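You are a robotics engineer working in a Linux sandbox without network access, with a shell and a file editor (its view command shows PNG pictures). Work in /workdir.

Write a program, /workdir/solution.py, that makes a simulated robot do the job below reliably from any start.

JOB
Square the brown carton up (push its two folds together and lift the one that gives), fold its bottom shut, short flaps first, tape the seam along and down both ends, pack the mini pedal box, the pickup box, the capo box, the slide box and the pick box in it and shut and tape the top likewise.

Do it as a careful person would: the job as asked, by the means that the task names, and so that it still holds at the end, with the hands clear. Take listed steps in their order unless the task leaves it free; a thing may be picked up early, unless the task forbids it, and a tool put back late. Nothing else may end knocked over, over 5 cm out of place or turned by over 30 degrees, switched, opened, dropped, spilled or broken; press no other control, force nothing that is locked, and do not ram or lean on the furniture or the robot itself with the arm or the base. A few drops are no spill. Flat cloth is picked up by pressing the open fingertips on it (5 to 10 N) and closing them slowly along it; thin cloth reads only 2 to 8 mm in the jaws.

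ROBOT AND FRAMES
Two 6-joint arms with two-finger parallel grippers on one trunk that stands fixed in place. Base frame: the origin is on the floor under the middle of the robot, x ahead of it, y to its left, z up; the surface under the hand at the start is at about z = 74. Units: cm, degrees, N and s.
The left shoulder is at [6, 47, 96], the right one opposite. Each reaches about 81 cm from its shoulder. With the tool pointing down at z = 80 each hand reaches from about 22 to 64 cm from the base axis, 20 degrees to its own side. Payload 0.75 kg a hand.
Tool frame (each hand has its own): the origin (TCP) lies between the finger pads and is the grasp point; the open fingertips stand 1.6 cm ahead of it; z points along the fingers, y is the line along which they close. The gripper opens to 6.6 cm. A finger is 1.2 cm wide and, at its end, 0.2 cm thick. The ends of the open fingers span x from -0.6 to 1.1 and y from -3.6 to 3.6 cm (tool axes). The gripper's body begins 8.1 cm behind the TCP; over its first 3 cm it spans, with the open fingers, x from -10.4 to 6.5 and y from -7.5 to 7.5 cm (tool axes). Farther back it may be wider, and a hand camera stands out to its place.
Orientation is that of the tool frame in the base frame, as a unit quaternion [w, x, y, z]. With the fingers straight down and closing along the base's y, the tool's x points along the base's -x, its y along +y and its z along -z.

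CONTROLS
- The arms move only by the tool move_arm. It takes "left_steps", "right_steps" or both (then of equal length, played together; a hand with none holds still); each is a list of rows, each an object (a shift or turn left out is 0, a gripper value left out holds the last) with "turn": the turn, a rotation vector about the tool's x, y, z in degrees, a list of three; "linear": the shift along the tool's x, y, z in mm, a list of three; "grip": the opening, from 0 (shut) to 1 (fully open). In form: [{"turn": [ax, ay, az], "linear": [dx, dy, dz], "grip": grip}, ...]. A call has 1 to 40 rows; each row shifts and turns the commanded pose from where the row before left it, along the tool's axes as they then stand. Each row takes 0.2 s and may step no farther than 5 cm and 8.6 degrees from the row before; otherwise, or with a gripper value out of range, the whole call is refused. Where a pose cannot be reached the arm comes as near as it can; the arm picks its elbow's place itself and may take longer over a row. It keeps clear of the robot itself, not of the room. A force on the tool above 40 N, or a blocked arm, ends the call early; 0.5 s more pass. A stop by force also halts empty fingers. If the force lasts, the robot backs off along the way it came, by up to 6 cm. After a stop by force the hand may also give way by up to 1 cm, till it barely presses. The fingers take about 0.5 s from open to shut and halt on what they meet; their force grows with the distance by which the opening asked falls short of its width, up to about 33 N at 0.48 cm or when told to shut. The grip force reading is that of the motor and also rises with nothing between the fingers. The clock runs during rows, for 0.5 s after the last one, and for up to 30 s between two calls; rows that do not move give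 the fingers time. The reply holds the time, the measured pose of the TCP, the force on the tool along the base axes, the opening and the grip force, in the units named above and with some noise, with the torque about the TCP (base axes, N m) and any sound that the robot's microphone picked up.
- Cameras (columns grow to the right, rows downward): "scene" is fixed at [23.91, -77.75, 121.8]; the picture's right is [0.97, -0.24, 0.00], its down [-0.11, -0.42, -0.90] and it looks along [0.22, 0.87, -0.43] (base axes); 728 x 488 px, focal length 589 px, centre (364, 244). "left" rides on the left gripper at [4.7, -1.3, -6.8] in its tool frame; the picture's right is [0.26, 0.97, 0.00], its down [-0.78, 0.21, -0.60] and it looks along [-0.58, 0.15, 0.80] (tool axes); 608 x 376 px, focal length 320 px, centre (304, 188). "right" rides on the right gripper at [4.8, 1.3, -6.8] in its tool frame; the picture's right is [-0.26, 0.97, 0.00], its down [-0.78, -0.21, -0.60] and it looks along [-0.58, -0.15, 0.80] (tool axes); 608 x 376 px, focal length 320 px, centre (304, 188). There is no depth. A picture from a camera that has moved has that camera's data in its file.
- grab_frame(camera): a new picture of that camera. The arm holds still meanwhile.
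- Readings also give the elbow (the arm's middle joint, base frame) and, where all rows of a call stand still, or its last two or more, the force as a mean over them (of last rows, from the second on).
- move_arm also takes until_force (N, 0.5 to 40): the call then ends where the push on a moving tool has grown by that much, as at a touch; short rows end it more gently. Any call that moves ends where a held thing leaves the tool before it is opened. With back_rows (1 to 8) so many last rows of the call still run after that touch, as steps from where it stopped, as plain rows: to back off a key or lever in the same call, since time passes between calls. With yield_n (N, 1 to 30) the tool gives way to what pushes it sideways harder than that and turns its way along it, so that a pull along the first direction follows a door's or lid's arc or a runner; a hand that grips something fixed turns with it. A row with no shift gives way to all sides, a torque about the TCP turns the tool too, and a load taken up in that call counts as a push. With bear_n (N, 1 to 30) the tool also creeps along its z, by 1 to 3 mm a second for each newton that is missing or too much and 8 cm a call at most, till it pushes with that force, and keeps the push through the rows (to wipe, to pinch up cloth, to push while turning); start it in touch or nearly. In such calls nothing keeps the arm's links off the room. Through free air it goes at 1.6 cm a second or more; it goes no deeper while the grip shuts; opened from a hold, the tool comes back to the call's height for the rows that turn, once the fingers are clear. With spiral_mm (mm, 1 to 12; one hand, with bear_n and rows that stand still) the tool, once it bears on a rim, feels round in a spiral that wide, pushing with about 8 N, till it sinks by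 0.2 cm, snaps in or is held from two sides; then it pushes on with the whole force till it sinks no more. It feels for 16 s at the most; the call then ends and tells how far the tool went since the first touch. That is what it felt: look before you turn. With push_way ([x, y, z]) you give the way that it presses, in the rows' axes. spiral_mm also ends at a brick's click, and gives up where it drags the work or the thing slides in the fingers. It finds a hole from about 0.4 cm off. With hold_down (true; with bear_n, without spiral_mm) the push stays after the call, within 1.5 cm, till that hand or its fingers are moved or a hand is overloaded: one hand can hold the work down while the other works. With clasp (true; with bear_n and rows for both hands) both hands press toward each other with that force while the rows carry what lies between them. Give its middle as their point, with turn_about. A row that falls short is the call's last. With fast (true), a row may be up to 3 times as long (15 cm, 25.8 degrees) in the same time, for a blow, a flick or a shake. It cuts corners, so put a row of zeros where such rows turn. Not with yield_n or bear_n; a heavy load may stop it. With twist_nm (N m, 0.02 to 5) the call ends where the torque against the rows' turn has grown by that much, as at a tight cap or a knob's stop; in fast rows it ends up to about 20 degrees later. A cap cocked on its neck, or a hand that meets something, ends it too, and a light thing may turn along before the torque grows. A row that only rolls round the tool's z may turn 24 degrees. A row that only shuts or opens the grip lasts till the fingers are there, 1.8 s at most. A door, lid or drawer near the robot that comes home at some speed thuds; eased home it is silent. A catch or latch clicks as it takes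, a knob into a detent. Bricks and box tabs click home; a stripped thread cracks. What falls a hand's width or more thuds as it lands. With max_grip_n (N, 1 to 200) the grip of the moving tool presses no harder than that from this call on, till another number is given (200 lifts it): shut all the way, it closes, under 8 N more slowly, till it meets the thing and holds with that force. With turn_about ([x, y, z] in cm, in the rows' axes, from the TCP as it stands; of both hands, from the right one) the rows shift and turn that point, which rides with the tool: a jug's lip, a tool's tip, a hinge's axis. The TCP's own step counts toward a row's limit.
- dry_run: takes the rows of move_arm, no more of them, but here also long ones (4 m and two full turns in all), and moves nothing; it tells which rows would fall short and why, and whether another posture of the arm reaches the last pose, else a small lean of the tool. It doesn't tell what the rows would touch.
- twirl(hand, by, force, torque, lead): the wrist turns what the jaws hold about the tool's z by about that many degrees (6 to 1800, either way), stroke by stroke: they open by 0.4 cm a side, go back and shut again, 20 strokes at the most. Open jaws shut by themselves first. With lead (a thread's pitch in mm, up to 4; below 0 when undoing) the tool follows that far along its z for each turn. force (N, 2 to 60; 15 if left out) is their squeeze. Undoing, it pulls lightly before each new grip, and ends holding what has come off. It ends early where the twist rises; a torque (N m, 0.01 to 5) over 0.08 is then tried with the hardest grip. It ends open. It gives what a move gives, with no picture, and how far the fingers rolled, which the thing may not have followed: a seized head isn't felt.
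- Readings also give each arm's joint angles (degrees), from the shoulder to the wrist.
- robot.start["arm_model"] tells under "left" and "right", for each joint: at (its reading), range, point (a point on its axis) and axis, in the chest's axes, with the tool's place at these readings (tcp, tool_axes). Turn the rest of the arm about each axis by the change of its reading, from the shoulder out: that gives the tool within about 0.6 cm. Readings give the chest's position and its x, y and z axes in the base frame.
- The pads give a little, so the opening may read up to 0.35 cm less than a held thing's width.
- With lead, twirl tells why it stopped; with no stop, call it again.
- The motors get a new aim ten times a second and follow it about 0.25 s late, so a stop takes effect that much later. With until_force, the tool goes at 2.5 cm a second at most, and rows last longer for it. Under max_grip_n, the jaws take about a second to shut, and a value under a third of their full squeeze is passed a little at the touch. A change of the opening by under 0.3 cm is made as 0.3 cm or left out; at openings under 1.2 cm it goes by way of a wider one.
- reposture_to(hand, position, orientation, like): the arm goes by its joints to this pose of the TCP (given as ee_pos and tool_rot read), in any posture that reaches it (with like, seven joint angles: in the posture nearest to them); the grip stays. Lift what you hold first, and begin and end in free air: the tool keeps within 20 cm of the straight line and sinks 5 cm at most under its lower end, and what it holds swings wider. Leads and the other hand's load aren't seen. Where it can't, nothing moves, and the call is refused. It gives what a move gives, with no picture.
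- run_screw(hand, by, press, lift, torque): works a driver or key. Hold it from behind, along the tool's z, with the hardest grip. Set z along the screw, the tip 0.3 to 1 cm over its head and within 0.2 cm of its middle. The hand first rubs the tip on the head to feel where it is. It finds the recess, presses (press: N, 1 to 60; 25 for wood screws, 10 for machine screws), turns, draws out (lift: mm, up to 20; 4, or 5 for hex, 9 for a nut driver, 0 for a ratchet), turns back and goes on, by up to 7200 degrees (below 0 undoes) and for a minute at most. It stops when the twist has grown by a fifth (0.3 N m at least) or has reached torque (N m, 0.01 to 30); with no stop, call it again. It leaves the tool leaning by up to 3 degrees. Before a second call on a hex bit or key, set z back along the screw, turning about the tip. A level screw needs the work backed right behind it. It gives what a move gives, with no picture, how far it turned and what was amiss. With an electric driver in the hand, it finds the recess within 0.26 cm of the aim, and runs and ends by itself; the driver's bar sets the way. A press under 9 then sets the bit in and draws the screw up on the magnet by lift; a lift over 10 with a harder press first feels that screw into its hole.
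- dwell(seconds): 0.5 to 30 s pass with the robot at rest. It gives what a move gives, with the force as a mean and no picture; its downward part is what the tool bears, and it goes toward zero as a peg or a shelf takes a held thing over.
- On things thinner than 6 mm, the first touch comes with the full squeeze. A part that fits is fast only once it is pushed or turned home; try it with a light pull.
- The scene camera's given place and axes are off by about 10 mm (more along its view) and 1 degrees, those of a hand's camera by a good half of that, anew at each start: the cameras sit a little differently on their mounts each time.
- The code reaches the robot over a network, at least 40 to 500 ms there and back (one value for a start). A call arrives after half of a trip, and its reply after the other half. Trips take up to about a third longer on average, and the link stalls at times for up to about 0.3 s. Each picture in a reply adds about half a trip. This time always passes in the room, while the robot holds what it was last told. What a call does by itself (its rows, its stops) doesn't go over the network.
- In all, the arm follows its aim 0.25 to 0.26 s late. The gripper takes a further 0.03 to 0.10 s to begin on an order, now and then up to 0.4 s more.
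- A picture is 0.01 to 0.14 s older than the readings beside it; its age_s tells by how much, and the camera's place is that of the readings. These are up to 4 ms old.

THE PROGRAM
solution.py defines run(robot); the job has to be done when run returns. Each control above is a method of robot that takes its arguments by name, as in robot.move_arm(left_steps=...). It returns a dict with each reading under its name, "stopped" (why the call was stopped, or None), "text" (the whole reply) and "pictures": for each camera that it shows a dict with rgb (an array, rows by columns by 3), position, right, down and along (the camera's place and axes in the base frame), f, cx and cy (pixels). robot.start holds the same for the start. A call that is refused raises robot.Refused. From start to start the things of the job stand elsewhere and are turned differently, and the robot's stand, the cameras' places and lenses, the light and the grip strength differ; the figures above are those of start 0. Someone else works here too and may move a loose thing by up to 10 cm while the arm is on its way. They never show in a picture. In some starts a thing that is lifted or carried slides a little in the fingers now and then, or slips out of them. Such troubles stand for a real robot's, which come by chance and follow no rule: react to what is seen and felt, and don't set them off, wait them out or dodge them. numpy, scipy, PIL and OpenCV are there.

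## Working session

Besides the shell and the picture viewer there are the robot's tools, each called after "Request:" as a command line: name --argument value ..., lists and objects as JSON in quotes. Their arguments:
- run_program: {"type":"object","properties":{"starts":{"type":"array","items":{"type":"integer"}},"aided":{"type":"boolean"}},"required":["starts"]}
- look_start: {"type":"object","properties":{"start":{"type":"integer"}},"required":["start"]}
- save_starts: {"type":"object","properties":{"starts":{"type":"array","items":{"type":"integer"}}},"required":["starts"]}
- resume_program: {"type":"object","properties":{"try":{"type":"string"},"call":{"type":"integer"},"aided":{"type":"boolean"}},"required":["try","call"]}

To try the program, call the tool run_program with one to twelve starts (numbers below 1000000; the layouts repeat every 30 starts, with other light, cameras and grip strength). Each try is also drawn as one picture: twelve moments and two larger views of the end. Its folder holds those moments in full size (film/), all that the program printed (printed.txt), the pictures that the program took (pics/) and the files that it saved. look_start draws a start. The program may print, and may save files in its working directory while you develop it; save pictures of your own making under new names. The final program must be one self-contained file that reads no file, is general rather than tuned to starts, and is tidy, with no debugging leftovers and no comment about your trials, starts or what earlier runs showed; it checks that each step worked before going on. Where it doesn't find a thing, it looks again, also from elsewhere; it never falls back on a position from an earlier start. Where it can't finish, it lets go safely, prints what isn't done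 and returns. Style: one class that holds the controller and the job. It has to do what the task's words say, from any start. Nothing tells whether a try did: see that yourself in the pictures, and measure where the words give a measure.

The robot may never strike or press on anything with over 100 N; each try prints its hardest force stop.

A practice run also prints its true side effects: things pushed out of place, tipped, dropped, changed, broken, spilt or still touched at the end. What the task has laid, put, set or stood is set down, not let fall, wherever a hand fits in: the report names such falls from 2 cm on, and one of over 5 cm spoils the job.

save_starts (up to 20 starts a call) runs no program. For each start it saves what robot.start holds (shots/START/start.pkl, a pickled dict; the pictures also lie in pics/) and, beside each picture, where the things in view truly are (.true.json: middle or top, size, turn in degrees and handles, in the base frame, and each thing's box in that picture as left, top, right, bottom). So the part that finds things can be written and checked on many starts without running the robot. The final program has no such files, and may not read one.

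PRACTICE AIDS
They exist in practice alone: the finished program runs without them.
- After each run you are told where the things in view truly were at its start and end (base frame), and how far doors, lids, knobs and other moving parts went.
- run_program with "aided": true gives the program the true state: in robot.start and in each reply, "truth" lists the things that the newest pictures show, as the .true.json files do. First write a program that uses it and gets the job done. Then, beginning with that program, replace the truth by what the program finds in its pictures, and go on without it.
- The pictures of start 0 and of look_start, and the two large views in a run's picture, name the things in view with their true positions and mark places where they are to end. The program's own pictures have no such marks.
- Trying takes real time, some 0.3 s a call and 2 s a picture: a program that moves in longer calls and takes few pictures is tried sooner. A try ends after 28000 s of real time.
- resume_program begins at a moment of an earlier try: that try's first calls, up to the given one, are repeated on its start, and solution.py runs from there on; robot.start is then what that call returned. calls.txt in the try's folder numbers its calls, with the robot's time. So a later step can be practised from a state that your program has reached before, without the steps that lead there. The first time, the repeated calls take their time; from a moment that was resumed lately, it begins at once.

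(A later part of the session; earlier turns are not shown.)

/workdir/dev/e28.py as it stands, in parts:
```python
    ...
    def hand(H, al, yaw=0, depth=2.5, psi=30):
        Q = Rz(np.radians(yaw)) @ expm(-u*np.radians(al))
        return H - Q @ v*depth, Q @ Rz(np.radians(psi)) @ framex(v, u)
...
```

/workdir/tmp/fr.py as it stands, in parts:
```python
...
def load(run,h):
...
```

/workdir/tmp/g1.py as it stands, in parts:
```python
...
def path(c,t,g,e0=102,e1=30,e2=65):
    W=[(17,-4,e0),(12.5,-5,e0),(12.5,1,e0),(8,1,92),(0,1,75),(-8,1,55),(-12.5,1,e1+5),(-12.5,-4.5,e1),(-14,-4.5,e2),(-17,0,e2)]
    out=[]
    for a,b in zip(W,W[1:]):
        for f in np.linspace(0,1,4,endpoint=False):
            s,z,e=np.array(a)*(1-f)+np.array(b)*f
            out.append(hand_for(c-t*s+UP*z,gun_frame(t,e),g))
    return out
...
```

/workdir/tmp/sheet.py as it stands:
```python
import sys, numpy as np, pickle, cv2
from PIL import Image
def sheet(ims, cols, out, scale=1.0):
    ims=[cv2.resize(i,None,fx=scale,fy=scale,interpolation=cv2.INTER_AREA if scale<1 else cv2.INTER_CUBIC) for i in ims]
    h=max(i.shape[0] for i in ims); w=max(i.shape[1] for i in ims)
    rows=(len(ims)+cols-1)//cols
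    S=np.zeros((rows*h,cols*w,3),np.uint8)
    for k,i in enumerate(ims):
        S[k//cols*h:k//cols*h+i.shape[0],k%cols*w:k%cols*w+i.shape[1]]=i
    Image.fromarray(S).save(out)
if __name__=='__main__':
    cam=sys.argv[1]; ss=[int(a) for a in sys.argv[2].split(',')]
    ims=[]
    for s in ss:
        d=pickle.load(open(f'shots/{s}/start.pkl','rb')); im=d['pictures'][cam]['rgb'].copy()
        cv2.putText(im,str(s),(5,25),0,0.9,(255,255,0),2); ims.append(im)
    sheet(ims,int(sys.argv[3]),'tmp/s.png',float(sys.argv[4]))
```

```bash
cd /workdir; cat src/h_tape.py src/i_pack.py src/y_steps.py dev/harness.py dev/truth.py dev/x1.py
```

```text
    # ------------------------------------------------------------ the tape gun

    def drag_gun(self, goal):
        """Takes the gun by its handle and draws it over the table."""
        def take(slant, skew, roll, share, back=0):
            way = origin(goal) - origin(self.gun)
            gun = shift(share * way[0], share * way[1]) @ self.gun
            return gun @ gun_grip(slant, skew) @ turn('z', roll) @ shift(0, 0, -back)

        slant, skew, _ = choices = grid((0, 10), (-10, 0, 10), (0, 180))
        move = Move(take, choices, (vec(0, 0, 1, 1), vec(8, 0, 0, 8)), 5.4, np.abs(skew) / 8)
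        take = self.plan('move the tape gun', {'right': move}, skip=('gun', 'handle'), touch=('table',))['right']
        self.grasp_handle(take)
        self.follow({'right': take(1)}, rest=1)
        self.grip(right=5.4)
        self.gun = take(1)[0] @ turn('z', -take.args[2][0]) @ invert(gun_grip(take.args[0][0]))
        self.follow({'right': take(1, 8)}, step=2.5, free=True)

    def grasp_handle(self, take):
        self.travel({'right': take(0, 8)[0]}, {'right': 5.4}, rest=1)
        self.check_gun([self.picture('right')])
        self.take_hold('right', take(0), 2.15, 'the handle')

    def plan_tilt(self, gun, purpose):
        """The right hand's way to the gun's handle, and on with it till the gun hangs against the hand."""
        def take(slant, skew, share, back=0, up=0):
            skewed = gun @ gun_grip(0, skew) @ invert(gun_grip(0))
            tilted = skewed @ shift(15.2, 0, -2.9) @ turn('y', 40 * share) @ shift(-15.2, 0, 2.9)
            return shift(0, 0, up) @ tilted @ gun_grip(slant + (GUN_DROOP - slant) * share) @ shift(0, 0, -back)

        slant, skew = choices = grid((0, 8, 16, 24), range(-15, 16, 5))
        course = vec(0, 0, 0.5, 1, 1), vec(8, 0, 0, 0, 0), vec(0, 0, 0, 0, 8)
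        load, self.load['right'] = self.load['right'], None
        try:
            move = Move(take, choices, course, 5.4, np.abs(skew) / 12 - slant / 60)
            return self.plan(purpose, {'right': move}, skip=('gun', 'handle'), touch=('table',))['right']
        finally:
            self.load['right'] = load

    def lift_gun(self):
        take = self.plan_tilt(self.gun, 'take the tape gun')
        self.grasp_handle(take)
        self.follow({'right': take(ramp(0, 1.05, count=8))}, step=1.5, rest=2, max_grip_n=12)
        self.follow({'right': take(1.05)}, rest=4, max_grip_n=200)
        self.follow({'right': take(1, 0, 8)}, step=1.5, rest=1, free=True)
        self.gun = None
        self.hold_gun(gun_grip(GUN_DROOP))

    def hold_gun(self, grip):
        self.gun_in_hand = invert(grip)
        self.load['right'] = outline(moved(self.gun_in_hand, GUN_HEAD + GUN_HANDLE), 5)

    def lay_gun_down(self, goal):
        """Sets the gun's head on the table, and lowers the handle, which turns in the fingers."""
        take = self.plan_tilt(goal, 'lay the tape gun down')
        self.travel({'right': take(1, 0, 8)[0]})
        self.follow({'right': take(ramp(1, 0, count=8))}, step=1, rest=2)
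        self.note('laid')
        self.load['right'], self.gun = None, goal
        self.grip(right=5.4)
        self.follow({'right': take(0, 8)}, step=2, free=True)

    def gun_tools(self, *course):
        return seam_tools(self.carton.frame, self.gun_in_hand, *course)

    def tape_seam(self):
        """Tapes up one end, along the seam and down the other end, while the left hand holds the carton."""
        top, end = self.carton.frame @ shift(0, 0, HINGE_HEIGHT[0] + CARD / 2), HALF_LENGTH + CARD + ROLLER_RADIUS
        shut = carton_solid(changed(self.carton, upper=[90] * 4))

        def hold(along, aside, bearing, slant, roll, up, back=0):
            return top @ shift(along, aside, up) @ lean(bearing, slant) @ shift(0, 0, -back) @ turn('z', roll) @ TIPS

        def roll_along(*course):
            return Move(lambda _, *course: self.gun_tools(*course)[None], grid((0,)), course, 2.2)

        choices = grid((-7, -5, -3), (0,), (-30, -15, 0, 15), (25, 35, 45, 55), (0, 180))
        first = {'left': Move(hold, choices, (vec(8, 4, 0, 0, 0, 7), vec(0, 0, 0, 0, 0, 8)), OPEN,
                              np.abs(choices[0] + 3) / 8 + np.abs(choices[2]) / 40),
                 'right': roll_along(vec(20, 20, end + 2, end + 2, 5, 5), vec(0, 0, -5, 3, 3, 3), vec(*[100] * 4, 92, 92))}
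        choices = grid((-7, -4, 0, 4), (6.5,), range(-135, -29, 15), (35, 45, 55, 62), (0, 180))
        second = {'left': Move(hold, choices, (vec(4, 0, 0, 0, 0, 0), vec(6, 0, 0, 0, 0, 0)), 4, np.abs(choices[0]) / 8),
                  'right': roll_along(vec(5, 5, -4, -end, -end - 2.5, -end - 5), vec(3, 3, 3, 3.5, -4.5, 0), vec(92, 92, 65, 35, 30, 65))}
        hold, brace = (self.plan(purpose, moves, touch=('carton',), skip=('platform',), carton=shut)['left']
                       for purpose, moves in (('hold the flaps shut', first), ('hold the carton', second)))

        def roll(*points, step=0.8):
            along, above, pitch, on, down = [ramp(*values, count=3) for values in zip(*points)]
            tools = self.gun_tools(along, above, pitch)
            forces = origin(turn('z', yaw_of(top)) @ shift(-on, 0, -down))
            self.follow({'right': pressing('right', tools, tools @ self.gun_in_hand @ ROLLER, forces)}, step=step, swing=4)
            self.note('roll', points[-1], 'read', roller(), 'aim', origin(invert(top) @ self.aimed('right') @ self.gun_in_hand @ ROLLER))

        def roller():
            return origin(invert(top) @ self.tool('right') @ self.gun_in_hand @ ROLLER)

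        self.travel({'left': hold(8)[0], 'right': self.gun_tools(20, 0, 100)}, {'left': OPEN}, rest=1)
        self.check_carton([self.picture('left')])
        self.follow({'left': hold(vec(5, 1))}, step=0.8)
        self.follow({'left': pressing('left', hold(0.5), hold(0.5) @ invert(TIPS), vec(0, 0, -15))}, step=0.7, rest=1, openings={'left': 4.5})
        self.carton = changed(self.carton, upper=[90] * 4)
        self.note('held')
        roll((end + 3, -5.5, 102, 0, 0), (end, -5.5, 102, 0, 0), step=1.5)
        roll((end, -5.5, 102, 8, 0), (end, -1, 102, 8, -2))
        wall = roller()[0]
        for above in np.arange(0, 3.6, 0.5):
            roll((end, above, 102, 7, -2))
            if roller()[0] < wall - 1:
                break
        high = roller()[2]
        roll((end - 2, high, 102, 0, 4), (end - 2.5, high, 100, 1, 7))
        roll((end - 2.5, high, 100, 1, 7), (5, high, 92, 2, 7))
        self.follow({'left': hold(vec(2, 7), vec(0, 8))}, step=1.5, free=True)
        self.travel({'left': brace(4, 6)[0]}, {'left': 4})
        self.follow({'left': join(brace(vec(3, 0.6)), pressing('left', brace(0.4), brace(0.4) @ invert(TIPS), vec(0, 0, -12)))}, step=1, rest=1)
        roll((5, high, 92, 2, 7), (-4, high, 65, 2, 7))
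        roll((-4, high, 65, 2, 7), (-end + 3, high, 38, 1, 7))
        roll((-end + 3, high, 38, 1, 7), (-end + 0.5, high - 0.2, 36, 2, 6), (-end - 0.6, 0.6, 34, 1, 3), (-end - 0.8, -1.4, 33, 0, 1))
        roll((-end, -1.4, 32, -10, 1))
        roll((-end, -1.4, 32, -10, 2), (-end, -3.5, 31, -10, 2))
        roll((-end, -3.5, 31, -10, 2), (-end, -5.5, 30, -10, 2))
        roll((-end, -5.5, 30, -9, 2), (-end - 0.5, -5.5, 48, -3, 0), (-end - 4, -5.5, 62, 0, 0))
        roll((-end - 4, -5.5, 62, 0, 0), (-end - 6, -2, 65, 0, 0), (-end - 6, 6, 65, 0, 0), step=1.2)
        self.follow({'left': brace(vec(2, 4), vec(0, 6))}, step=2, free=True)

    # ------------------------------------------------------------ packing

    def staging_room(self, cartons):
        """Places on the table where a box can change hands, and the room that each has beside each opened carton."""
        x, y = grid(np.arange(24, 50, 1.5), np.arange(-14, 20, 1.5))
        places = np.c_[x, y, np.full(len(x), TABLE + 1)]
        reach = np.minimum(*[62 - norm(places[:, :2] - SHOULDER[hand][:2]) for hand in HANDS])
        room = np.minimum.reduce([reach / 2, x[:, 0] - self.table[0] - 4, distance(places, self.around('table', 'carton', *BOXES)) - 5])
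        shadow = [block(shift(0, -2.5), 23, 22, 99)]
        return places, np.minimum(room, (distance(apply(invert(cartons), places), shadow) - 8) / 2)

    def packing_place(self):
        """Where the carton is to stand so that the boxes can change hands to the left of it."""
        return self.choose_place(ON_BOTTOM, PACKING, lambda paths: self.staging_room(paths[:, -1])[1].max(-1))

    def flap_move(self, goal, bent):
        """The right hand's ways to pinch the near long flap deeply, draw the carton to the goal by it and bend it."""
        start, first = self.carton.frame, self.carton.upper[0]

        def pinch(along, skew, roll, depth, share, angle, back=0):
            flap = flap_frame(changed(self.carton, frame=glide(start, goal, share)), 0, angle)
            return flap @ shift(along, 0, depth) @ turn('y', 180 + skew) @ turn('z', roll) @ TIPS @ shift(0, 0, -back)

        along, skew, _, depth = choices = grid(range(-6, 7, 3), range(-60, 61, 10), (0, 180), (1.5, 2.5, 3.5))
        course = vec(0, 0, 0.5, 1, 1, 1), vec(first, first, first, first, (first + bent) / 2, bent), vec(8, 0, 0, 0, 0, 0)
        move = Move(pinch, choices, course, 3.5, np.abs(along) / 8 + np.abs(skew) / 100 + depth / 3)
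        return move, carton_solid(changed(self.with_flaps((0,), course[1]), frame=glide(start, goal, course[0])))

    def work_flap(self, goal, bent, rest, press):
        """Draws the open carton to a goal by its near long flap, and holds that bent till its crease has set."""
        first, (move, solid) = self.carton.upper[0], self.flap_move(goal, bent)
        self.park('left')
        pinch = self.plan('take the carton by its flap', {'right': move}, skip=self.packed, carton=solid)['right']
        self.begin({'right': pinch}, 3.5, 0, first, 8)
        self.take_hold('right', pinch(0, first), CARD, 'the flap')
        self.follow({'right': pinch(ramp(0, 1), first)}, step=1)
        self.place_carton(changed(self.carton, frame=goal))
        self.note('towed')

        def bend(*angles):
            crease = flap_frame(self.carton, 0, ramp(*angles, count=8))
            self.follow({'right': pressing('right', pinch(1, ramp(*angles, count=8)), crease, vec(0, 0, -press))}, step=1, swing=4)

        bend(first, first)
        bend(first, (first + bent) / 2)
        self.note('half')
        bend((first + bent) / 2, bent)
        self.note('bent')
        self.wait(10)
        self.note('bent')
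        bend(bent, rest)
        self.follow({'right': pinch(1, rest)}, rest=1)
        self.grip(right=3.5)
        self.follow({'right': pinch(1, rest, 8)}, step=2, free=True)
        self.carton = self.with_flaps((0,), rest)

    def place_carton(self, carton):
        """Takes note of the carton's new state; the packed boxes have gone along with it."""
        for name in self.packed:
            self.boxes[name] = carton.frame @ invert(self.carton.frame) @ self.boxes[name]
        self.carton = carton

    @staticmethod
    def box_move(name, start, goal, high):
        """A hand's ways to take a box by its sides and to set it down at the goal."""
        _, width, height = BOXES[name].size

        def hold(slant, roll, half_turn, tilt_start, tilt_goal, box, placed, up=0):
            tilt = np.where(placed, tilt_goal, tilt_start)
            tips = shift(0, 0, max(height / 2 - 1.9, 1 - height / 2)) @ lean(0, slant) @ turn('z', roll)
            return shift(0, 0, up + width / 2 * np.abs(sin(tilt))) @ box @ turn('z', half_turn * placed) @ turn('x', tilt) @ tips @ TIPS

        slants, tilts = (-45, -33, -24, -17, -9, 0, 9, 17, 24, 33, 45), (-24, -20, -16, -8, 0, 8, 16, 20, 24)
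        slant, _, _, tilt_start, tilt_goal = choices = grid(slants, (0, 180), (0, 180), (-15, -8, 0, 8, 15), tilts)
        cost = np.abs(slant) / 60 + np.abs(tilt_start) / 9 + np.abs(tilt_goal) / 30
        return Move(hold, choices, (np.array([start, start, goal, goal]), vec(0, 0, 1, 1), vec(9, 0, 0, high)), width + 1, cost)

    def spot_of(self, name):
        along, across, above = BOXES[name].spot
        return self.carton.frame @ stand(along, across, 1.5 * CARD - HINGE_HEIGHT[0] + above + BOXES[name].size[2] / 2, 90)

    def transfer(self, hand, name, goal, high):
        """Picks a box up and sets it down."""
        width, move = BOXES[name].size[1], self.box_move(name, self.boxes[name], goal, high)
        self.park(OTHER[hand])
        hold = self.plan(f'move the {name}', {hand: move}, skip=(name, *self.packed), touch=('table', 'tray', 'carton'))[hand]
        self.travel({hand: hold(self.boxes[name], 0, 9)[0]}, {hand: min(width + 2.4, OPEN)}, rest=1)
        self.see_box(name, [self.picture(hand)])
        start = self.boxes[name]
        self.take_hold(hand, hold(start, 0, vec(5, 0)), width - 0.1, f'the {name}')
        in_hand = invert(hold(start, 0)[0]) @ start
        self.follow({hand: hold(start, 0, 9)}, step=2, free=True)
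        self.load[hand] = outline([block(in_hand, *BOXES[name].size)], 4)
        del self.boxes[name]
        self.travel({hand: hold(goal, 1, high)[0]}, rest=1)
        if hand == 'right':
            self.check_carton([self.picture(hand)])
        self.follow({hand: hold(goal, 1, vec(high / 2 + 1, 2))}, step=2)
        self.follow({hand: hold(goal, 1, 0)}, step=0.7, rest=1)
        self.note('down', name)
        self.load[hand], self.boxes[name] = None, goal
        self.grip(**{hand: width + 0.7})
        self.follow({hand: hold(goal, 1, vec(2, high))}, step=1.5, free=True)

    def staging_spot(self, name):
        """Where the left hand is to put a box, so that the right one can take it."""
        places, room = self.staging_room(self.carton.frame)
        x, y, _ = places[np.argmax(room)]
        options = {'skip': (name, *self.packed), 'touch': ('table', 'tray', 'carton'), 'mind_other': False}

        def score(spot):
            bring = self.weigh({'left': self.box_move(name, self.boxes[name], spot, 7)}, **options)
            pack = self.weigh({'right': self.box_move(name, spot, self.spot_of(name), 17)}, **options)
            return bring.score + pack.score + worth(self.room_for(spot[None], outline([block(np.eye(4), *BOXES[name].size)]), name))

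        return max(stand(x, y, TABLE + BOXES[name].size[2] / 2, np.arange(0, 180, 30)), key=score)

    def pack(self, name):
        self.transfer('left', name, self.staging_spot(name), 7)
        self.transfer('right', name, self.spot_of(name), 17)
        self.packed.append(name)
        self.note('packed', name)

    # ------------------------------------------------------------ the job

    def gun_aside(self):
        return shift(0, min(0, -63 - self.gun_home[1, 3])) @ self.gun_home

    def withdraw(self):
        self.park(*HANDS)

    def until(self, done, action, tries=3):
        for _ in range(tries):
            if done():
                return
            try:
                action()
            except Trouble as trouble:
                print('   retry:', self.step, trouble)
                if 'moved' not in str(trouble):
                    raise
            self.look_at_carton()
        if not done():
            raise Trouble('it did not work')

    def steps(self):
        c = lambda: self.carton
        self.levels = getattr(self, 'levels', None) or iter([-0.05, -0.25, 0.1] * 4)
        look, left = self.look_at_carton, lambda: self.see_carton(self.look_at(origin(self.carton.frame), ('left',)))
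        until = lambda *a: partial(self.until, *a)
        seal = lambda n: [('short' + n, until(lambda: min(c().upper[1::2]) > 76, self.fold_short_flaps)),
                          ('long' + n, until(lambda: min(c().upper[::2]) > 42, self.fold_long_flaps))]
        tape = lambda n: [('lookgun', self.look_at_gun), ('gun' + n, self.lift_gun), ('inhand' + n, self.look_at_held_gun), ('look', left),
                          ('tape' + n, self.tape_seam), ('down' + n, lambda: self.lay_gun_down(self.gun_home if n else self.gun_aside())), ('look', look)]
        standing = lambda: c().frame[2, 2] > 0.9
        square = lambda paths: 3 - np.abs(yaw_of(paths[:, -1]) + 90) / 4
        return ([('calibrate', self.calibrate), ('square', until(lambda: c().shear > 72, self.square_up, 8)),
                 ('stand', until(standing, lambda: self.stand_up(self.closing_place(ON_FLAPS))))] + seal('') + tape('') + [
                    ('flip', until(lambda: abs(yaw_of(c().frame) + 90) < 9, lambda: self.shunt_carton((36, -15, -90), square))),
                    ('tip', until(lambda: not standing(), self.tip_over)), ('stand2', until(standing, lambda: self.stand_up(self.packing_place()))),
                    ('open', until(lambda: c().upper[0] < -30, lambda: self.work_flap(self.carton.frame, -85, -40, 15)))]
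                + [(name.split()[-2], partial(self.pack, name)) for name in BOXES]
                + [('look', look), ('tow2', until(lambda: c().upper[0] > -10, lambda: self.work_flap(self.closing_place(ON_BOTTOM), 46, 0, 3)))] + seal('2') + tape('2'))

# ---------------------------------------------------------------- practice only: harness
import os, pickle, glob, json, time, traceback
np.set_printoptions(precision=1, suppress=True, linewidth=200)
START = int(os.getcwd().split('start')[-1]) if 'start' in os.getcwd() else 0

class Spy:
    def __init__(s, robot): s.robot = robot; s.start = robot.start; s.Refused = robot.Refused; s.n = 0; s.truth = []; s.heard = []; s.log = []; s.time = 0; s.moves = []
    def __getattr__(s, name):
        def call(**k):
            o = getattr(s.robot, name)(**k); s.n += 1; s.time = o.get('time_s', s.time)
            if name != 'grab_frame': s.moves.append((s.n, name, k, {a: b for a, b in o.items() if a not in ('pictures', 'truth')}))
            if name == 'grab_frame': s.truth.append(o.get('truth'))
            s.heard += [l[7:] for l in o.get('text', '').split('\n') if l.startswith('heard')]
            if o.get('stopped'): print('  STOP', s.n, o['stopped'][:150])
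            return o
        return call

class Dev(CartonPacker):
    NOTES = ()
    def picture(s, hand):
        shot = super().picture(hand); shot.call = s.robot.n; shot.truth = s.robot.truth[-1]; shot.step = s.step
        shot.state = {k: getattr(s, k, None) for k in ('carton', 'gun', 'gun_in_hand')}; shot.state['boxes'] = dict(s.boxes)
        shot.state['q'] = {h: s.joints(h) for h in HANDS}; shot.state['width'] = {h: s.width(h) for h in HANDS}
        s.robot.log.append(shot); return shot
    def truth_of(s, shots, scene=True):
        L = [x.truth for x in shots]
        if scene: s.robot.grab_frame(camera='scene'); L = [s.robot.truth[-1]] + L
        return merge_truth(L)
    def note(s, *a):
        if a[0] in ('settle', 'edges'): print(s.robot.n, a[0], *[str(np.round(x, 2).tolist()) for x in a[1:]], file=open('log.txt', 'a')); return
        if s.NOTES != 'all' and a[0] not in s.NOTES and s.step not in s.NOTES: return
        T = s.truth_of([]); c = true_carton(T, s.carton)
        err = {h: (origin(s.tool(h)) - origin(s.aimed(h))).round(1).tolist() for h in HANDS}
        if 'red tape gun' in T and s.load['right'] is not None and c is not None and s.gun is None:
            g = s.true_grip(T['red tape gun']); R = invert(c.frame) @ s.tool('right') @ invert(g) @ ROLLER
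            a = a + ('roller', origin(R) - vec(0, 0, 5.23), 'e%.0f phi%.0f' % (atan(-R[2, 0], R[0, 0]), atan(g[0, 2], -g[2, 2])))
        if c is not None and s.packed: a = a + tuple(n[:6] + pose_text(invert(c.frame) @ true_frame(T[n])) + 't%d' % T[n]['tilt'] for n in s.packed if n in T)
        print('  ', s.robot.n, *[np.round(np.array(x) * 1.0, 2) if not isinstance(x, str) else x for x in a], 'e', *err.values(), 'F', *[[round(x) for x in s.reading[h + '_wrist_force']] for h in HANDS],
              c and carton_text(c), *s.robot.heard, file=open('log.txt', 'a')); s.robot.heard = []
    def see_table(s, shots, points):
        s.robot.grab_frame(camera='scene')
        T = merge_truth([s.robot.start.get('truth')] + s.robot.truth); json.dump([list(T0) for T0 in s.robot.truth if T0], open('survey_truth.json', 'w'))
        w = layout(START % 30)
        s.carton = true_carton(T); g = ground_of(s.carton); s.carton = lying_carton(stand(g[0, 3], g[1, 3], TABLE, yaw_of(g)), 2)
        s.boxes = {k: true_frame(T[k]) for k in BOXES}; s.tray = true_tray(T['blue order tray']) if 'blue order tray' in T else w.tray
        s.leaflet = true_leaflet(T['carton leaflet']) if 'carton leaflet' in T else w.leaflet; s.table = w.table
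        s.gun = true_frame(T['red tape gun']) if 'red tape gun' in T else w.gun
        if 'red tape gun' not in T: s.look_at_gun()
        s.gun_home = s.gun; s.points = points
        tops = [(p[2] - TRAY_FLOOR - BOXES[k].size[2]) for k, f in s.boxes.items() for p in points if (np.abs(apply(invert(f), p[None])[0, :2]) < BOXES[k].size[:2] / 2 - .4).all()]
        print('   pts', len(points), 'top err %.2f' % np.median(tops), 'ground', pose_text(g), 'gun', pose_text(s.gun), 'rel', pose_text(invert(g) @ s.gun))
    def see_carton(s, shots):
        c = true_carton(s.truth_of(shots), s.carton); print('   carton', carton_text(c), file=open('log.txt', 'a'))
        if abs(c.frame[2, 2]) > .9: c.frame = stand(*origin(c.frame), yaw_of(c.frame))
        else: g = ground_of(c); c.frame = lying_carton(stand(g[0, 3], g[1, 3], TABLE, yaw_of(g)), c.shear).frame
        s.place_carton(c)
    def check_carton(s, shots):
        old = s.carton; c = true_carton(s.truth_of(shots), s.carton); d = step_between(old.frame, c.frame) if c else np.zeros(6)
        if norm(d[:3]) > 1.2 or norm(d[3:]) > 5: print('   MOVED carton', s.step, s.robot.n, d); s.see_carton(shots); raise Trouble('the carton has moved')
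    def check_gun(s, shots):
        T = s.truth_of(shots)
        if 'red tape gun' in T and norm(step_between(s.gun, true_frame(T['red tape gun']))[:2]) > 1: print('   MOVED gun', s.step, s.robot.n, pose_text(s.gun), pose_text(true_frame(T['red tape gun']))); s.gun = true_frame(T['red tape gun'])
    def see_gun(s, shots): s.gun = true_frame(s.truth_of(shots, False)['red tape gun'])
    def see_box(s, name, shots):
        T = s.truth_of(shots)
        if name in T:
            f = true_frame(T[name]); old = s.boxes[name]; s.boxes[name] = f if abs(wrap(yaw_of(f) - yaw_of(old))) < 90 else f @ turn('z', 180)
            if norm(origin(f) - origin(old)) > 1.6: print('   MOVED', name, s.robot.n, pose_text(old), pose_text(f))
            print('   box', name, pose_text(f), 'was', pose_text(old), file=open('log.txt', 'a'))
    def true_grip(s, t):
        tool = s.tool('right'); c = vec(*t['centre']); w = tool[:3, :3].T @ (c - t['handles'][0])
        gy = vec(0, np.sign(w[1]), 0); gx = unit(w * vec(1, 0, 1)); G = shift(*c); G[:3, :3] = tool[:3, :3] @ np.c_[gx, gy, np.cross(gx, gy)]
        return invert(G) @ tool
    def see_held_gun(s, shots):
        g = s.true_grip(s.truth_of(shots)['red tape gun']); print('   grip', origin(g), 'phi %.1f' % atan(g[0, 2], -g[2, 2]), s.width('right')); s.hold_gun(g)

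def practise(robot, cls, until=None):
    spy = Spy(robot); j = cls(spy) if robot.start['time_s'] == 0 else cls.__new__(cls); first = 0
    if robot.start['time_s'] > 0:
        for f in sorted(glob.glob(f'/workdir/runs/*_start{START}/ck_*.pkl'))[::-1]:
            d = pickle.load(open(f, 'rb'))
            if abs(d['reading']['time_s'] - robot.start['time_s']) < .3 and norm(vec(*d['reading']['right_ee_pos']) - robot.start['right_ee_pos']) < .1: break
        else: raise RuntimeError('no checkpoint')
        spy.n, name = d.pop('call'), d.pop('next'); j.packed = []; j.__dict__.update(d); j.robot = spy; first = [n for n, _ in j.steps()].index(name); print('resumed', f)
    try:
        marks = []
        for i, (name, step) in enumerate(j.steps()):
            if i < first: continue
            if i > first and not name.startswith('look'):
                j.wait(.5); d = {k: v for k, v in j.__dict__.items() if k != 'robot'}; d['reading'] = {k: v for k, v in j.reading.items() if k not in ('pictures', 'truth')}
                pickle.dump({**d, 'call': spy.n, 'next': name}, open(f'ck_{name}.pkl', 'wb')); marks.append(f'{name}:{spy.n}@{spy.time:.0f}')
            j.step = name; step()
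            if name == until: break
    except Trouble as e: print('TROUBLE in', j.step, e, traceback.extract_tb(e.__traceback__)[1:][-3:][0].lineno)
    finally:
        print(*marks, 'end %.0f' % spy.time)
        for x in spy.log: x.rgb = None
        pickle.dump(spy.log, open('shots.pkl', 'wb')); pickle.dump(({a: b for a, b in robot.start.items() if a not in ('pictures', 'truth')}, spy.moves, j.errors), open('moves.pkl', 'wb'))

# ---------------------------------------------------------------- practice only: truth -> state
WALLS = ('front', 'right', 'back', 'left')

def merge_truth(lists):
    return {t['name'].replace('brown carton ', ''): t for l in lists for t in (l or [])}

def half_turned(c):
    return changed(c, frame=c.frame @ turn('z', 180), upper=c.upper[2:] + c.upper[:2], lower=c.lower[2:] + c.lower[:2])

def over_turned(c):
    sw = lambda a: [a[2], a[1], a[0], a[3]]
    return changed(c, frame=c.frame @ turn('x', 180), shear=180 - c.shear, upper=sw(c.lower), lower=sw(c.upper))

def true_carton(T, like=None):
    sh = [T[k]['now'] for k in ('right wall', 'left wall') if k in T] + [180 - T[k]['now'] for k in ('back wall',) if k in T]
    shear = np.mean(sh) if sh else (like.shear if like else 2)
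    c = new_carton(np.eye(4), shear, *[[T.get(f'{w} {e} flap', {}).get('now', np.nan) for w in WALLS] for e in ('bottom', 'top')])
    A, B = [], []
    for k, w in enumerate(WALLS):
        n = w + ' wall' if k else 'brown carton'
        if n in T: A.append(origin(wall_frame(c, k))); B.append(T[n]['centre'])
        for lower, e in ((False, 'bottom'), (True, 'top')):
            n = f'{w} {e} flap'
            if n in T:
                F = flap_frame(c, k, T[n]['now'], lower); A += [origin(F @ shift(0, 0, FLAP / 2)), origin(F)]; B += [T[n]['centre'], T[n]['pivot']]
    if len(A) < 4: return None
    A, B = np.array(A), np.array(B); R = Rotation.align_vectors(B - B.mean(0), A - A.mean(0))[0].as_matrix()
    c.frame = np.eye(4); c.frame[:3, :3] = R; c.frame[:3, 3] = B.mean(0) - R @ A.mean(0)
    c.miss = np.abs(apply(c.frame, A) - B).max()
    if like is not None:
        c = max((c, half_turned(c), over_turned(c), half_turned(over_turned(c))), key=lambda x: np.trace(x.frame[:3, :3].T @ like.frame[:3, :3]))
    for k in range(4):
        if np.isnan(c.upper[k]): c.upper[k] = like.upper[k] if like else 0
        if np.isnan(c.lower[k]): c.lower[k] = like.lower[k] if like else 0
    return c

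def true_frame(t): return stand(*t['centre'], t['yaw'])
def true_tray(t): return stand(*t['centre'][:2], TABLE, t['yaw'] + 90 * (t['size'][0] < t['size'][1]))
def true_leaflet(t): return stand(*t['centre'][:2], TABLE, wrap(t['yaw'] + 90, 180)) @ shift(-t['size'][1] / 2)
def pose_text(f): return f'({f[0,3]:.1f},{f[1,3]:.1f},{f[2,3]:.1f},{yaw_of(f):.0f})'
def carton_text(c):
    return f'{pose_text(c.frame)} up{c.frame[2,2]:.2f} sh{c.shear:.0f} U{[round(a) for a in c.upper]} L{[round(a) for a in c.lower]}'
class X(Dev):
    NOTES = ('squeezed', 'upright', 'back', 'stood', 'shorts', 'half', 'laid', 'carried', 'bent', 'towed', 'packed', 'held')
    def tape_seam(s):
        super().tape_seam(); s.NOTES += ('taped',); s.note('taped')
def run(robot): practise(robot, X)
```

```bash
cd /workdir; cat lg.sh tl.sh; ls runs/065_start48 runs/065_start48/film; for s in 48 56 38 50; do echo == $s; grep -n -E "held|taped|laid" runs/065_start$s/log.txt | cut -c1-420; done
```

```text
#!/bin/bash
# ./lg.sh RUN STARTS... : compact logs
r=$1; shift; for s in "$@"; do echo "== $s"; sed -e 's/U\[0, 0, 0, 0\] //; s/L\[0, 0, 0, 0\]//; s/up-\?0.00 //; s/up-\?1.00 //; s/, /,/g; s/-0\.0\([],]\)/0\1/g; s/\.0\([],) ]\)/\1/g; s/^ *//' /workdir/runs/${r}_start$s/log.txt | grep -Ev "${SKIP:-NOTHING}" | uniq; done
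#!/bin/bash
SKIP=${SKIP:-xxx} /workdir/lg.sh $1 $2 | sed -e 's/ e \[[^]]*\] \[[^]]*\]//; s/sh90.*L\[[^]]*\]//; s/F \[[^]]*\]/F/; s/  */ /g' | tail -${3:-16}
runs/065_start48:
calls.txt
ck_down.pkl
ck_flip.pkl
ck_gun.pkl
ck_inhand.pkl
ck_long.pkl
ck_short.pkl
ck_square.pkl
ck_stand.pkl
ck_tape.pkl
ck_tip.pkl
film
film.png
log.txt
moves.pkl
pics
printed.txt
shots.pkl
solution.py
survey_truth.json

runs/065_start48/film:
00_0s.png
01_58s.png
02_100s.png
03_136s.png
04_201s.png
05_260s.png
06_296s.png
07_336s.png
08_394s.png
09_452s.png
10_484s.png
11_509s.png
== 48
22:   159 held roller [20.7 -0.2  0. ] e99 phi58 e [0.5, -1.0, 5.6] [0.2, -0.1, 0.2] F [-2, 16, 22] [-11, -2, -7] (34.1,-18.0,87.1,-37) up1.00 sh89 U[90, 93, 90, 92] L[0, 0, 1, 0]
23:   184 taped roller [-19.1   0.2   5.8] e65 phi58 e [-0.1, 0.1, -0.4] [-0.5, 0.0, -0.2] F [16, -17, 0] [1, -14, -14] (34.1,-18.2,87.1,-36) up1.00 sh89 U[53, 93, 53, 88] L[0, 0, 1, 0] rip snap rip rip snap
24:   189 laid roller [ 44.2 -35.5 -15.4] e-0 phi1 e [-0.1, 0.3, -0.1] [0.5, -0.5, 0.1] F [8, -7, -2] [-9, 6, 7] (34.3,-19.5,87.1,-33) up1.00 sh89 U[53, 93, 53, 88] L[0, 0, 1, 0]
== 56
22:   159 held roller [20.   0.1  0. ] e100 phi56 e [0.6, -1.1, 5.3] [0.0, 0.3, 0.0] F [4, -8, 26] [-7, -1, -6] (37.9,-13.4,87.1,-43) up1.00 sh88 U[90, 90, 90, 90] L[0, 0, 2, 0]
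23:   184 taped roller [-19.3   1.4   4.8] e65 phi59 e [-0.0, -0.1, -0.4] [-0.6, -0.2, -0.1] F [1, -3, -5] [-1, -19, -16] (37.9,-13.8,87.1,-41) up1.00 sh90 U[53, 90, 53, 88] L[1, 0, 1, 0] rip rip snap
24:   189 laid roller [ 50.2 -27.1 -15.4] e-0 phi17 e [-0.0, -0.0, 0.3] [0.2, 0.1, 0.4] F [6, -5, -1] [2, -2, 8] (37.9,-13.8,87.1,-41) up1.00 sh90 U[53, 90, 53, 88] L[1, 0, 1, 0]
== 38
22:   159 held roller [20.   0.   0.3] e100 phi55 e [0.6, -1.2, 5.0] [0.3, 0.2, 0.2] F [6, -16, 30] [-12, -2, -9] (36.9,-13.0,87.1,-41) up1.00 sh88 U[90, 90, 90, 90] L[1, 0, 0, 0]
23:   184 taped roller [-20.    0.7   5. ] e66 phi58 e [-0.0, -0.1, 0.1] [-0.4, 0.4, -0.2] F [17, -13, 0] [1, -18, -14] (36.9,-13.3,87.1,-40) up1.00 sh90 U[53, 90, 53, 90] L[1, 0, 0, 0] rip snap rip rip snap
24:   188 laid roller [ 43.5 -32.8 -15.4] e-0 phi1 e [-0.0, 0.1, 0.5] [0.4, -0.0, 0.2] F [5, -4, -2] [-8, 4, 7] (37.8,-15.1,87.1,-38) up1.00 sh88 U[53, 90, 53, 89] L[1, 0, 0, 0]
== 50
23:   161 held roller [19.9  0.2  0. ] e100 phi54 e [0.5, -1.2, 5.5] [0.1, 0.3, -0.0] F [5, -14, 30] [-5, -1, -5] (38.4,-13.8,87.1,-41) up1.00 sh89 U[90, 93, 90, 90] L[0, 0, 1, 0]
24:   183 taped roller [-19.1  -0.5   5.6] e65 phi55 e [0.1, -0.2, -0.5] [-0.7, -0.1, -0.1] F [16, -14, 0] [1, -19, -16] (38.4,-13.7,87.1,-40) up1.00 sh89 U[90, 93, 90, 90] L[0, 0, 1, 0] rip, rip snap, rip rip, rip, rip rip snap, rip rip snap
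25:   188 laid roller [ 50.2 -29.  -15.6] e1 phi17 e [0.0, -0.0, -0.1] [0.4, 0.1, 0.2] F [10, -9, 0] [3, -2, 4] (38.4,-13.7,87.1,-40) up1.00 sh89 U[90, 93, 90, 90] L[0, 0, 1, 0]
73:   504 held roller [20.   0.2  0.3] e100 phi55 pickup(6.2,-2.6,-2.9,-91)t0 capo b(0.4,-2.1,0.9,-90)t4 pick b(0.2,-2.1,3.1,-91)t4 e [0.6, -1.6, 5.0] [0.0, 0.2, 0.3] F [0, 5, 22] [-10, -1, -6] (38.5,-14.2,79.2,-42) up1.00 sh90 U[90, 90, 90, 90] L[90, 90, 90, 90]
74:   525 taped roller [-19.1  -0.1   5.4] e65 phi55 pickup(6.2,-2.6,-2.9,-91)t0 capo b(0.4,-2.1,0.9,-90)t4 pick b(0.3,-2.2,3.1,-91)t4 e [-0.0, -0.1, -0.4] [-0.1, 0.2, -0.3] F [17, -16, -2] [0, -1, -10] (38.5,-14.2,79.2,-42) up1.00 sh90 U[90, 90, 90, 90] L[90, 90, 90, 90] rip, snap, rip, rip rip rip, rip rip, rip, rip rip, rip, rip rip rip, snap, rip rip snap
75:   529 laid roller [ 37.  -11.4  -7.5] e1 phi10 pickup(6.2,-2.6,-2.9,-91)t0 capo b(0.4,-2.1,0.9,-90)t4 pick b(0.3,-2.2,3.1,-91)t4 e [-0.0, 0.1, -0.1] [0.5, 0.0, 0.4] F [7, -8, -2] [3, -1, 4] (38.5,-14.2,79.2,-42) up1.00 sh90 U[90, 90, 90, 90] L[90, 90, 90, 90]
```

```bash
cd /workdir; cat > tmp/snd.py <<'E'
import pickle, sys, re
run=sys.argv[1]; a,b=int(sys.argv[2]),int(sys.argv[3])
st,moves,err=pickle.load(open(f'/workdir/runs/{run}/moves.pkl','rb'))
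for n,name,k,o in moves:
    if a<=n<=b:
        h=[l for l in o['text'].split('\n') if l.startswith('heard')]
        print(n,name[:4],{x[0]:len(v) for x,v in k.items() if x.endswith('steps')},o['time_s'],[round(x,1) for x in o['right_ee_pos']],[round(x) for x in o['right_wrist_force']],h, o.get('stopped') or '')
E
for s in 48 56; do echo == $s; python3 tmp/snd.py 065_start$s 159 184; done; echo == 50;  python3 tmp/snd.py 065_start50 161 183
```

```text
== 48
160 move {'r': 8} 351.2 [50.6, -29.6, 105.2] [17, 1, 2] [] 
161 move {'r': 12} 354.5 [50.0, -28.8, 110.0] [-12, -6, -12] ['heard: rip'] 
162 move {'r': 2} 355.9 [50.0, -28.8, 111.1] [-14, -5, -13] [] 
163 move {'r': 1} 357.0 [49.9, -28.7, 111.7] [-15, -5, -12] [] 
164 move {'r': 1} 358.1 [49.9, -28.7, 112.0] [-15, -5, -12] [] 
165 move {'r': 1} 359.3 [49.9, -28.6, 112.4] [-16, -4, -14] [] 
166 move {'r': 1} 360.5 [49.9, -28.5, 113.0] [-17, -4, -14] [] 
167 move {'r': 1} 361.7 [49.9, -28.5, 113.5] [-16, -4, -15] [] 
168 move {'r': 1} 362.8 [49.9, -28.5, 114.0] [-16, -3, -14] [] 
169 move {'r': 1} 363.8 [49.9, -28.5, 114.5] [-17, -4, -15] [] 
170 move {'r': 4} 365.7 [48.6, -27.9, 113.8] [18, 5, 6] [] 
171 move {'r': 13} 369.2 [42.4, -23.0, 114.8] [15, 7, 5] [] 
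172 move {'l': 14} 372.9 [42.3, -23.0, 115.1] [10, 5, 4] [] 
173 move {'l': 19} 377.8 [42.2, -23.0, 115.1] [8, 3, 3] [] 
174 move {'l': 16} 381.9 [42.2, -23.0, 115.2] [7, 2, 1] [] 
175 move {'r': 28} 388.4 [27.1, -11.1, 116.1] [-2, -12, -12] ['heard: snap'] 
176 move {'r': 22} 393.8 [15.2, -2.5, 112.2] [4, -16, -9] [] 
177 move {'r': 16} 397.9 [11.4, 0.7, 106.5] [-1, 3, 1] [] 
178 move {'r': 3} 399.4 [12.4, 0.1, 106.3] [-9, 21, -3] ['heard: rip'] 
179 move {'r': 7} 401.8 [12.4, 0.2, 103.9] [-5, 5, 2] ['heard: rip'] 
180 move {'r': 4} 403.5 [12.2, 0.5, 101.6] [-4, 7, 2] [] 
181 move {'r': 16} 407.6 [16.5, -2.9, 107.8] [-3, 15, -1] [] 
182 move {'r': 16} 411.7 [15.7, -2.9, 119.2] [3, -16, -15] ['heard: snap'] 
183 move {'l': 8} 414.3 [15.7, -2.9, 119.2] [1, -14, -14] [] 
== 56
160 move {'r': 8} 295.9 [52.7, -27.7, 106.0] [18, 3, -1] [] 
161 move {'r': 12} 298.9 [51.7, -26.7, 110.9] [0, -2, -12] [] 
162 move {'r': 2} 300.0 [51.6, -26.7, 112.3] [-9, -4, -12] [] 
163 move {'r': 1} 300.8 [51.6, -26.7, 112.8] [-15, -3, -12] [] 
164 move {'r': 1} 301.6 [51.5, -26.6, 113.3] [-14, -4, -12] [] 
165 move {'r': 1} 302.5 [51.5, -26.5, 113.7] [-16, -3, -13] [] 
166 move {'r': 1} 303.3 [51.5, -26.5, 114.3] [-15, -4, -13] [] 
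167 move {'r': 1} 304.4 [51.5, -26.5, 114.8] [-15, -4, -14] [] 
168 move {'r': 1} 305.2 [51.5, -26.5, 115.4] [-16, -3, -14] [] 
169 move {'r': 1} 306.2 [51.5, -26.5, 115.9] [-16, -5, -14] [] 
170 move {'r': 4} 307.6 [50.5, -25.6, 114.5] [17, 3, 3] [] 
171 move {'r': 13} 311.0 [44.4, -19.7, 114.7] [15, 7, 4] [] 
172 move {'l': 14} 314.4 [44.1, -19.8, 115.3] [9, 5, 4] [] 
173 move {'l': 19} 318.9 [44.0, -19.8, 115.4] [8, 4, 1] [] 
174 move {'l': 16} 322.7 [44.0, -19.8, 115.4] [6, 3, 1] [] 
175 move {'r': 25} 328.4 [30.0, -7.3, 114.3] [-4, -13, -10] [] 
176 move {'r': 21} 333.2 [20.4, 1.8, 109.3] [2, -18, -9] [] 
177 move {'r': 16} 337.1 [17.3, 4.9, 103.4] [0, 4, 1] [] 
178 move {'r': 4} 338.5 [18.6, 4.0, 103.0] [-6, 28, -3] ['heard: rip'] 
179 move {'r': 7} 340.6 [18.4, 4.1, 100.7] [-4, 6, 2] ['heard: rip'] 
180 move {'r': 4} 342.0 [18.1, 4.1, 98.2] [-3, -9, -3] [] 
181 move {'r': 16} 345.8 [20.8, 1.4, 105.0] [0, 21, -1] [] 
182 move {'r': 16} 349.7 [19.9, 2.4, 117.1] [-1, -20, -18] ['heard: snap'] 
183 move {'l': 8} 351.9 [19.9, 2.4, 117.2] [-1, -19, -16] [] 
== 50
162 move {'r': 8} 306.4 [53.4, -26.6, 104.8] [18, 3, 0] [] 
163 move {'r': 12} 309.4 [52.6, -25.6, 109.5] [1, -4, -12] ['heard: rip, rip'] 
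164 move {'r': 2} 310.5 [52.6, -25.7, 110.6] [-6, -5, -11] [] 
165 move {'r': 1} 311.5 [52.5, -25.7, 111.2] [-12, -5, -11] [] 
166 move {'r': 1} 312.5 [52.4, -25.4, 111.8] [-16, -3, -13] [] 
167 move {'r': 1} 313.4 [52.2, -25.3, 112.2] [-17, -4, -14] [] 
168 move {'r': 1} 314.2 [52.2, -25.3, 112.8] [-16, -4, -13] [] 
169 move {'r': 4} 315.7 [51.1, -24.5, 112.1] [15, 3, 6] [] 
170 move {'r': 13} 319.0 [45.0, -19.2, 113.0] [13, 6, 6] [] 
171 move {'l': 14} 322.5 [45.0, -19.2, 113.0] [12, 6, 4] ['heard: snap, rip'] 
172 move {'l': 12} 325.5 [44.9, -19.2, 113.0] [10, 4, 3] [] 
173 move {'l': 16} 329.4 [44.9, -19.2, 113.0] [8, 4, 1] [] 
174 move {'r': 25} 335.1 [30.6, -7.2, 113.1] [-2, -12, -7] ['heard: rip, rip, rip'] 
175 move {'r': 20} 339.8 [20.1, 1.4, 108.8] [2, -16, -6] ['heard: rip'] 
176 move {'r': 13} 343.1 [16.6, 4.5, 104.4] [-1, 4, 1] [] 
177 move {'r': 4} 344.6 [17.6, 3.7, 104.3] [-7, 24, -2] ['heard: snap, rip'] 
178 move {'r': 7} 346.7 [17.6, 3.8, 101.8] [-6, 7, 4] ['heard: rip'] 
179 move {'r': 4} 348.1 [17.4, 4.0, 99.6] [-6, 7, 3] [] 
180 move {'r': 16} 352.2 [20.5, 1.4, 105.6] [-1, 17, -2] [] 
181 move {'r': 16} 356.1 [19.8, 1.7, 117.5] [1, -18, -16] ['heard: snap'] 
182 move {'l': 8} 358.3 [19.8, 1.8, 117.6] [1, -19, -16] [] 
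```

View /workdir/runs/065_start48/film.png

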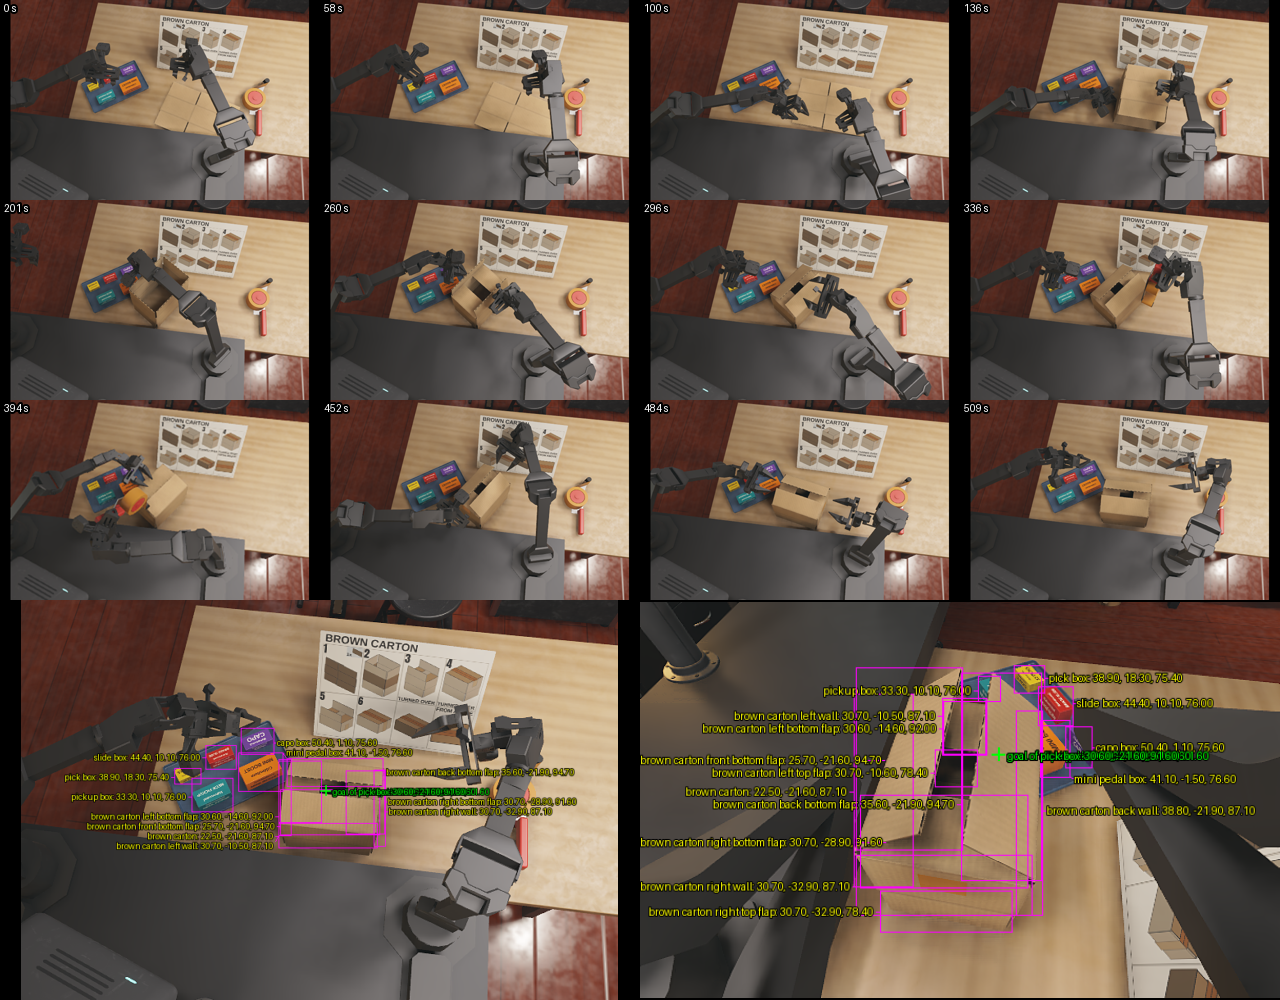

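```bash
cd /workdir; cat tmp/ld.py tmp/calls.py tmp/v.py; python3 - <<'E'
import sys; sys.path.insert(0,'tmp')
import pickle
L=pickle.load(open('/workdir/runs/065_start50/shots.pkl','rb'))
print([(s.call,s.hand[0],s.step) for s in L])
E
ls runs/065_start50/pics | head -5; ls runs/065_start50/pics | wc -l
```

```text
import sys, glob, pickle, json
sys.path.insert(0,'/workdir')
for f in sorted(glob.glob('/workdir/src/[a-c]*_*.py')): exec(compile(open(f).read(),f,'exec'))
exec(compile(open('/workdir/dev/truth.py').read(),'truth','exec'))
np.set_printoptions(precision=2, suppress=True, linewidth=200)
def load_shots(run):
    S = pickle.load(open(f'/workdir/runs/{run}/shots.pkl','rb'))
    fs = sorted([f for f in glob.glob(f'/workdir/runs/{run}/pics/*.png') if 'scene' not in f and '/000_' not in f], key=lambda f:int(f.split('/')[-1].split('_')[0]))
    return S, fs
def wire(im, s, solid, col=(0,255,0), Z=1):
    for fr,h in solid:
        C=np.array(list(itertools.product((-1,1),repeat=3)))
        p=(project(s,apply(fr,C*h))+.5)*Z-.5
        for i in range(8):
            for j in range(i):
                if np.abs(C[i]-C[j]).sum()==2: cv2.line(im,tuple(np.round(p[i]*16).astype(int).tolist()),tuple(np.round(p[j]*16).astype(int).tolist()),col,1,cv2.LINE_AA,4)
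"""sheet of the scene pictures taken at given calls of the last (or given) run: calls.py RUN x0 y0 x1 y1 cols scale call..."""
import sys,glob,cv2,numpy as np
run='/workdir/runs/'+sys.argv[1]; x0,y0,x1,y1,cols=map(int,sys.argv[2:7]); sc=float(sys.argv[7])
grabs=[int(l.split()[0]) for l in open(run+'/calls.txt') if 'grab_frame' in l]
fs=sorted([f for f in glob.glob(run+'/pics/*.png') if '/000_' not in f],key=lambda f:int(f.split('/')[-1].split('_')[0]))
m=dict(zip(grabs[-len(fs):],fs)); ims=[]
for c in sys.argv[8:]:
    im=cv2.imread(m[int(c)]); im=cv2.resize(im[y0:y1,x0:x1] if 'scene' in m[int(c)] else cv2.resize(im,(x1-x0,y1-y0)),None,fx=sc,fy=sc,interpolation=cv2.INTER_AREA); cv2.putText(im,c,(3,14),0,.5,(0,255,255),1); ims.append(im)
ims+=[ims[0]*0]*(-len(ims)%cols)
cv2.imwrite('/workdir/tmp/s.png',np.vstack([np.hstack(ims[i:i+cols]) for i in range(0,len(ims),cols)]))
import sys, glob, numpy as np, cv2, os
from PIL import Image
sys.path.insert(0,'/workdir/tmp')
from sheet import sheet
cols=int(sys.argv[1]); sc=float(sys.argv[2]); fs=sys.argv[3:]
ims=[]
for f in fs:
    im=np.array(Image.open(f).convert('RGB')); cv2.putText(im,os.path.basename(f)[:-4],(5,20),0,0.6,(255,255,0),2); ims.append(im)
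sheet(ims,cols,'/workdir/tmp/s.png',sc)
[(2, 'l', 'calibrate'), (3, 'r', 'calibrate'), (5, 'l', 'calibrate'), (6, 'r', 'calibrate'), (8, 'l', 'calibrate'), (9, 'r', 'calibrate'), (11, 'l', 'calibrate'), (12, 'r', 'calibrate'), (14, 'l', 'calibrate'), (15, 'r', 'calibrate'), (17, 'l', 'calibrate'), (18, 'r', 'calibrate'), (20, 'l', 'calibrate'), (21, 'r', 'calibrate'), (23, 'l', 'calibrate'), (24, 'r', 'calibrate'), (28, 'r', 'square'), (37, 'r', 'square'), (43, 'l', 'square'), (44, 'r', 'square'), (47, 'l', 'square'), (48, 'r', 'square'), (73, 'l', 'square'), (74, 'r', 'square'), (79, 'r', 'stand'), (89, 'l', 'stand'), (90, 'r', 'stand'), (94, 'l', 'short'), (95, 'r', 'short'), (104, 'l', 'short'), (105, 'r', 'short'), (109, 'l', 'long'), (110, 'r', 'long'), (133, 'l', 'long'), (134, 'r', 'long'), (137, 'r', 'lookgun'), (140, 'r', 'gun'), (150, 'l', 'inhand'), (153, 'l', 'look'), (157, 'l', 'tape'), (192, 'l', 'look'), (193, 'r', 'look'), (197, 'l', 'flip'), (198, 'r', 'flip'), (208, 'l', 'flip'), (209, 'r', 'flip'), (213, 'l', 'tip'), (214, 'r', 'tip'), (224, 'l', 'tip'), (225, 'r', 'tip'), (230, 'r', 'stand2'), (240, 'l', 'stand2'), (241, 'r', 'stand2'), (246, 'r', 'open'), (264, 'l', 'open'), (265, 'r', 'open'), (270, 'l', 'pickup'), (282, 'r', 'pickup'), (288, 'r', 'pickup'), (298, 'l', 'slide'), (310, 'r', 'slide'), (316, 'r', 'slide'), (326, 'l', 'pedal'), (338, 'r', 'pedal'), (344, 'r', 'pedal'), (354, 'l', 'capo'), (366, 'r', 'capo'), (372, 'r', 'capo'), (382, 'l', 'pick'), (394, 'r', 'pick'), (400, 'r', 'pick'), (408, 'l', 'look'), (409, 'r', 'look'), (414, 'r', 'tow2'), (432, 'l', 'tow2'), (433, 'r', 'tow2'), (437, 'l', 'short2'), (438, 'r', 'short2'), (447, 'l', 'short2'), (448, 'r', 'short2'), (452, 'l', 'long2'), (453, 'r', 'long2'), (476, 'l', 'long2'), (477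, 'r', 'long2'), (480, 'r', 'lookgun'), (483, 'r', 'gun2'), (493, 'l', 'inhand2'), (496, 'l', 'look'), (500, 'l', 'tape2'), (533, 'l', 'look'), (534, 'r', 'look')]
000_left.json
000_left.png
000_right.json
000_right.png
000_scene.json
390
```

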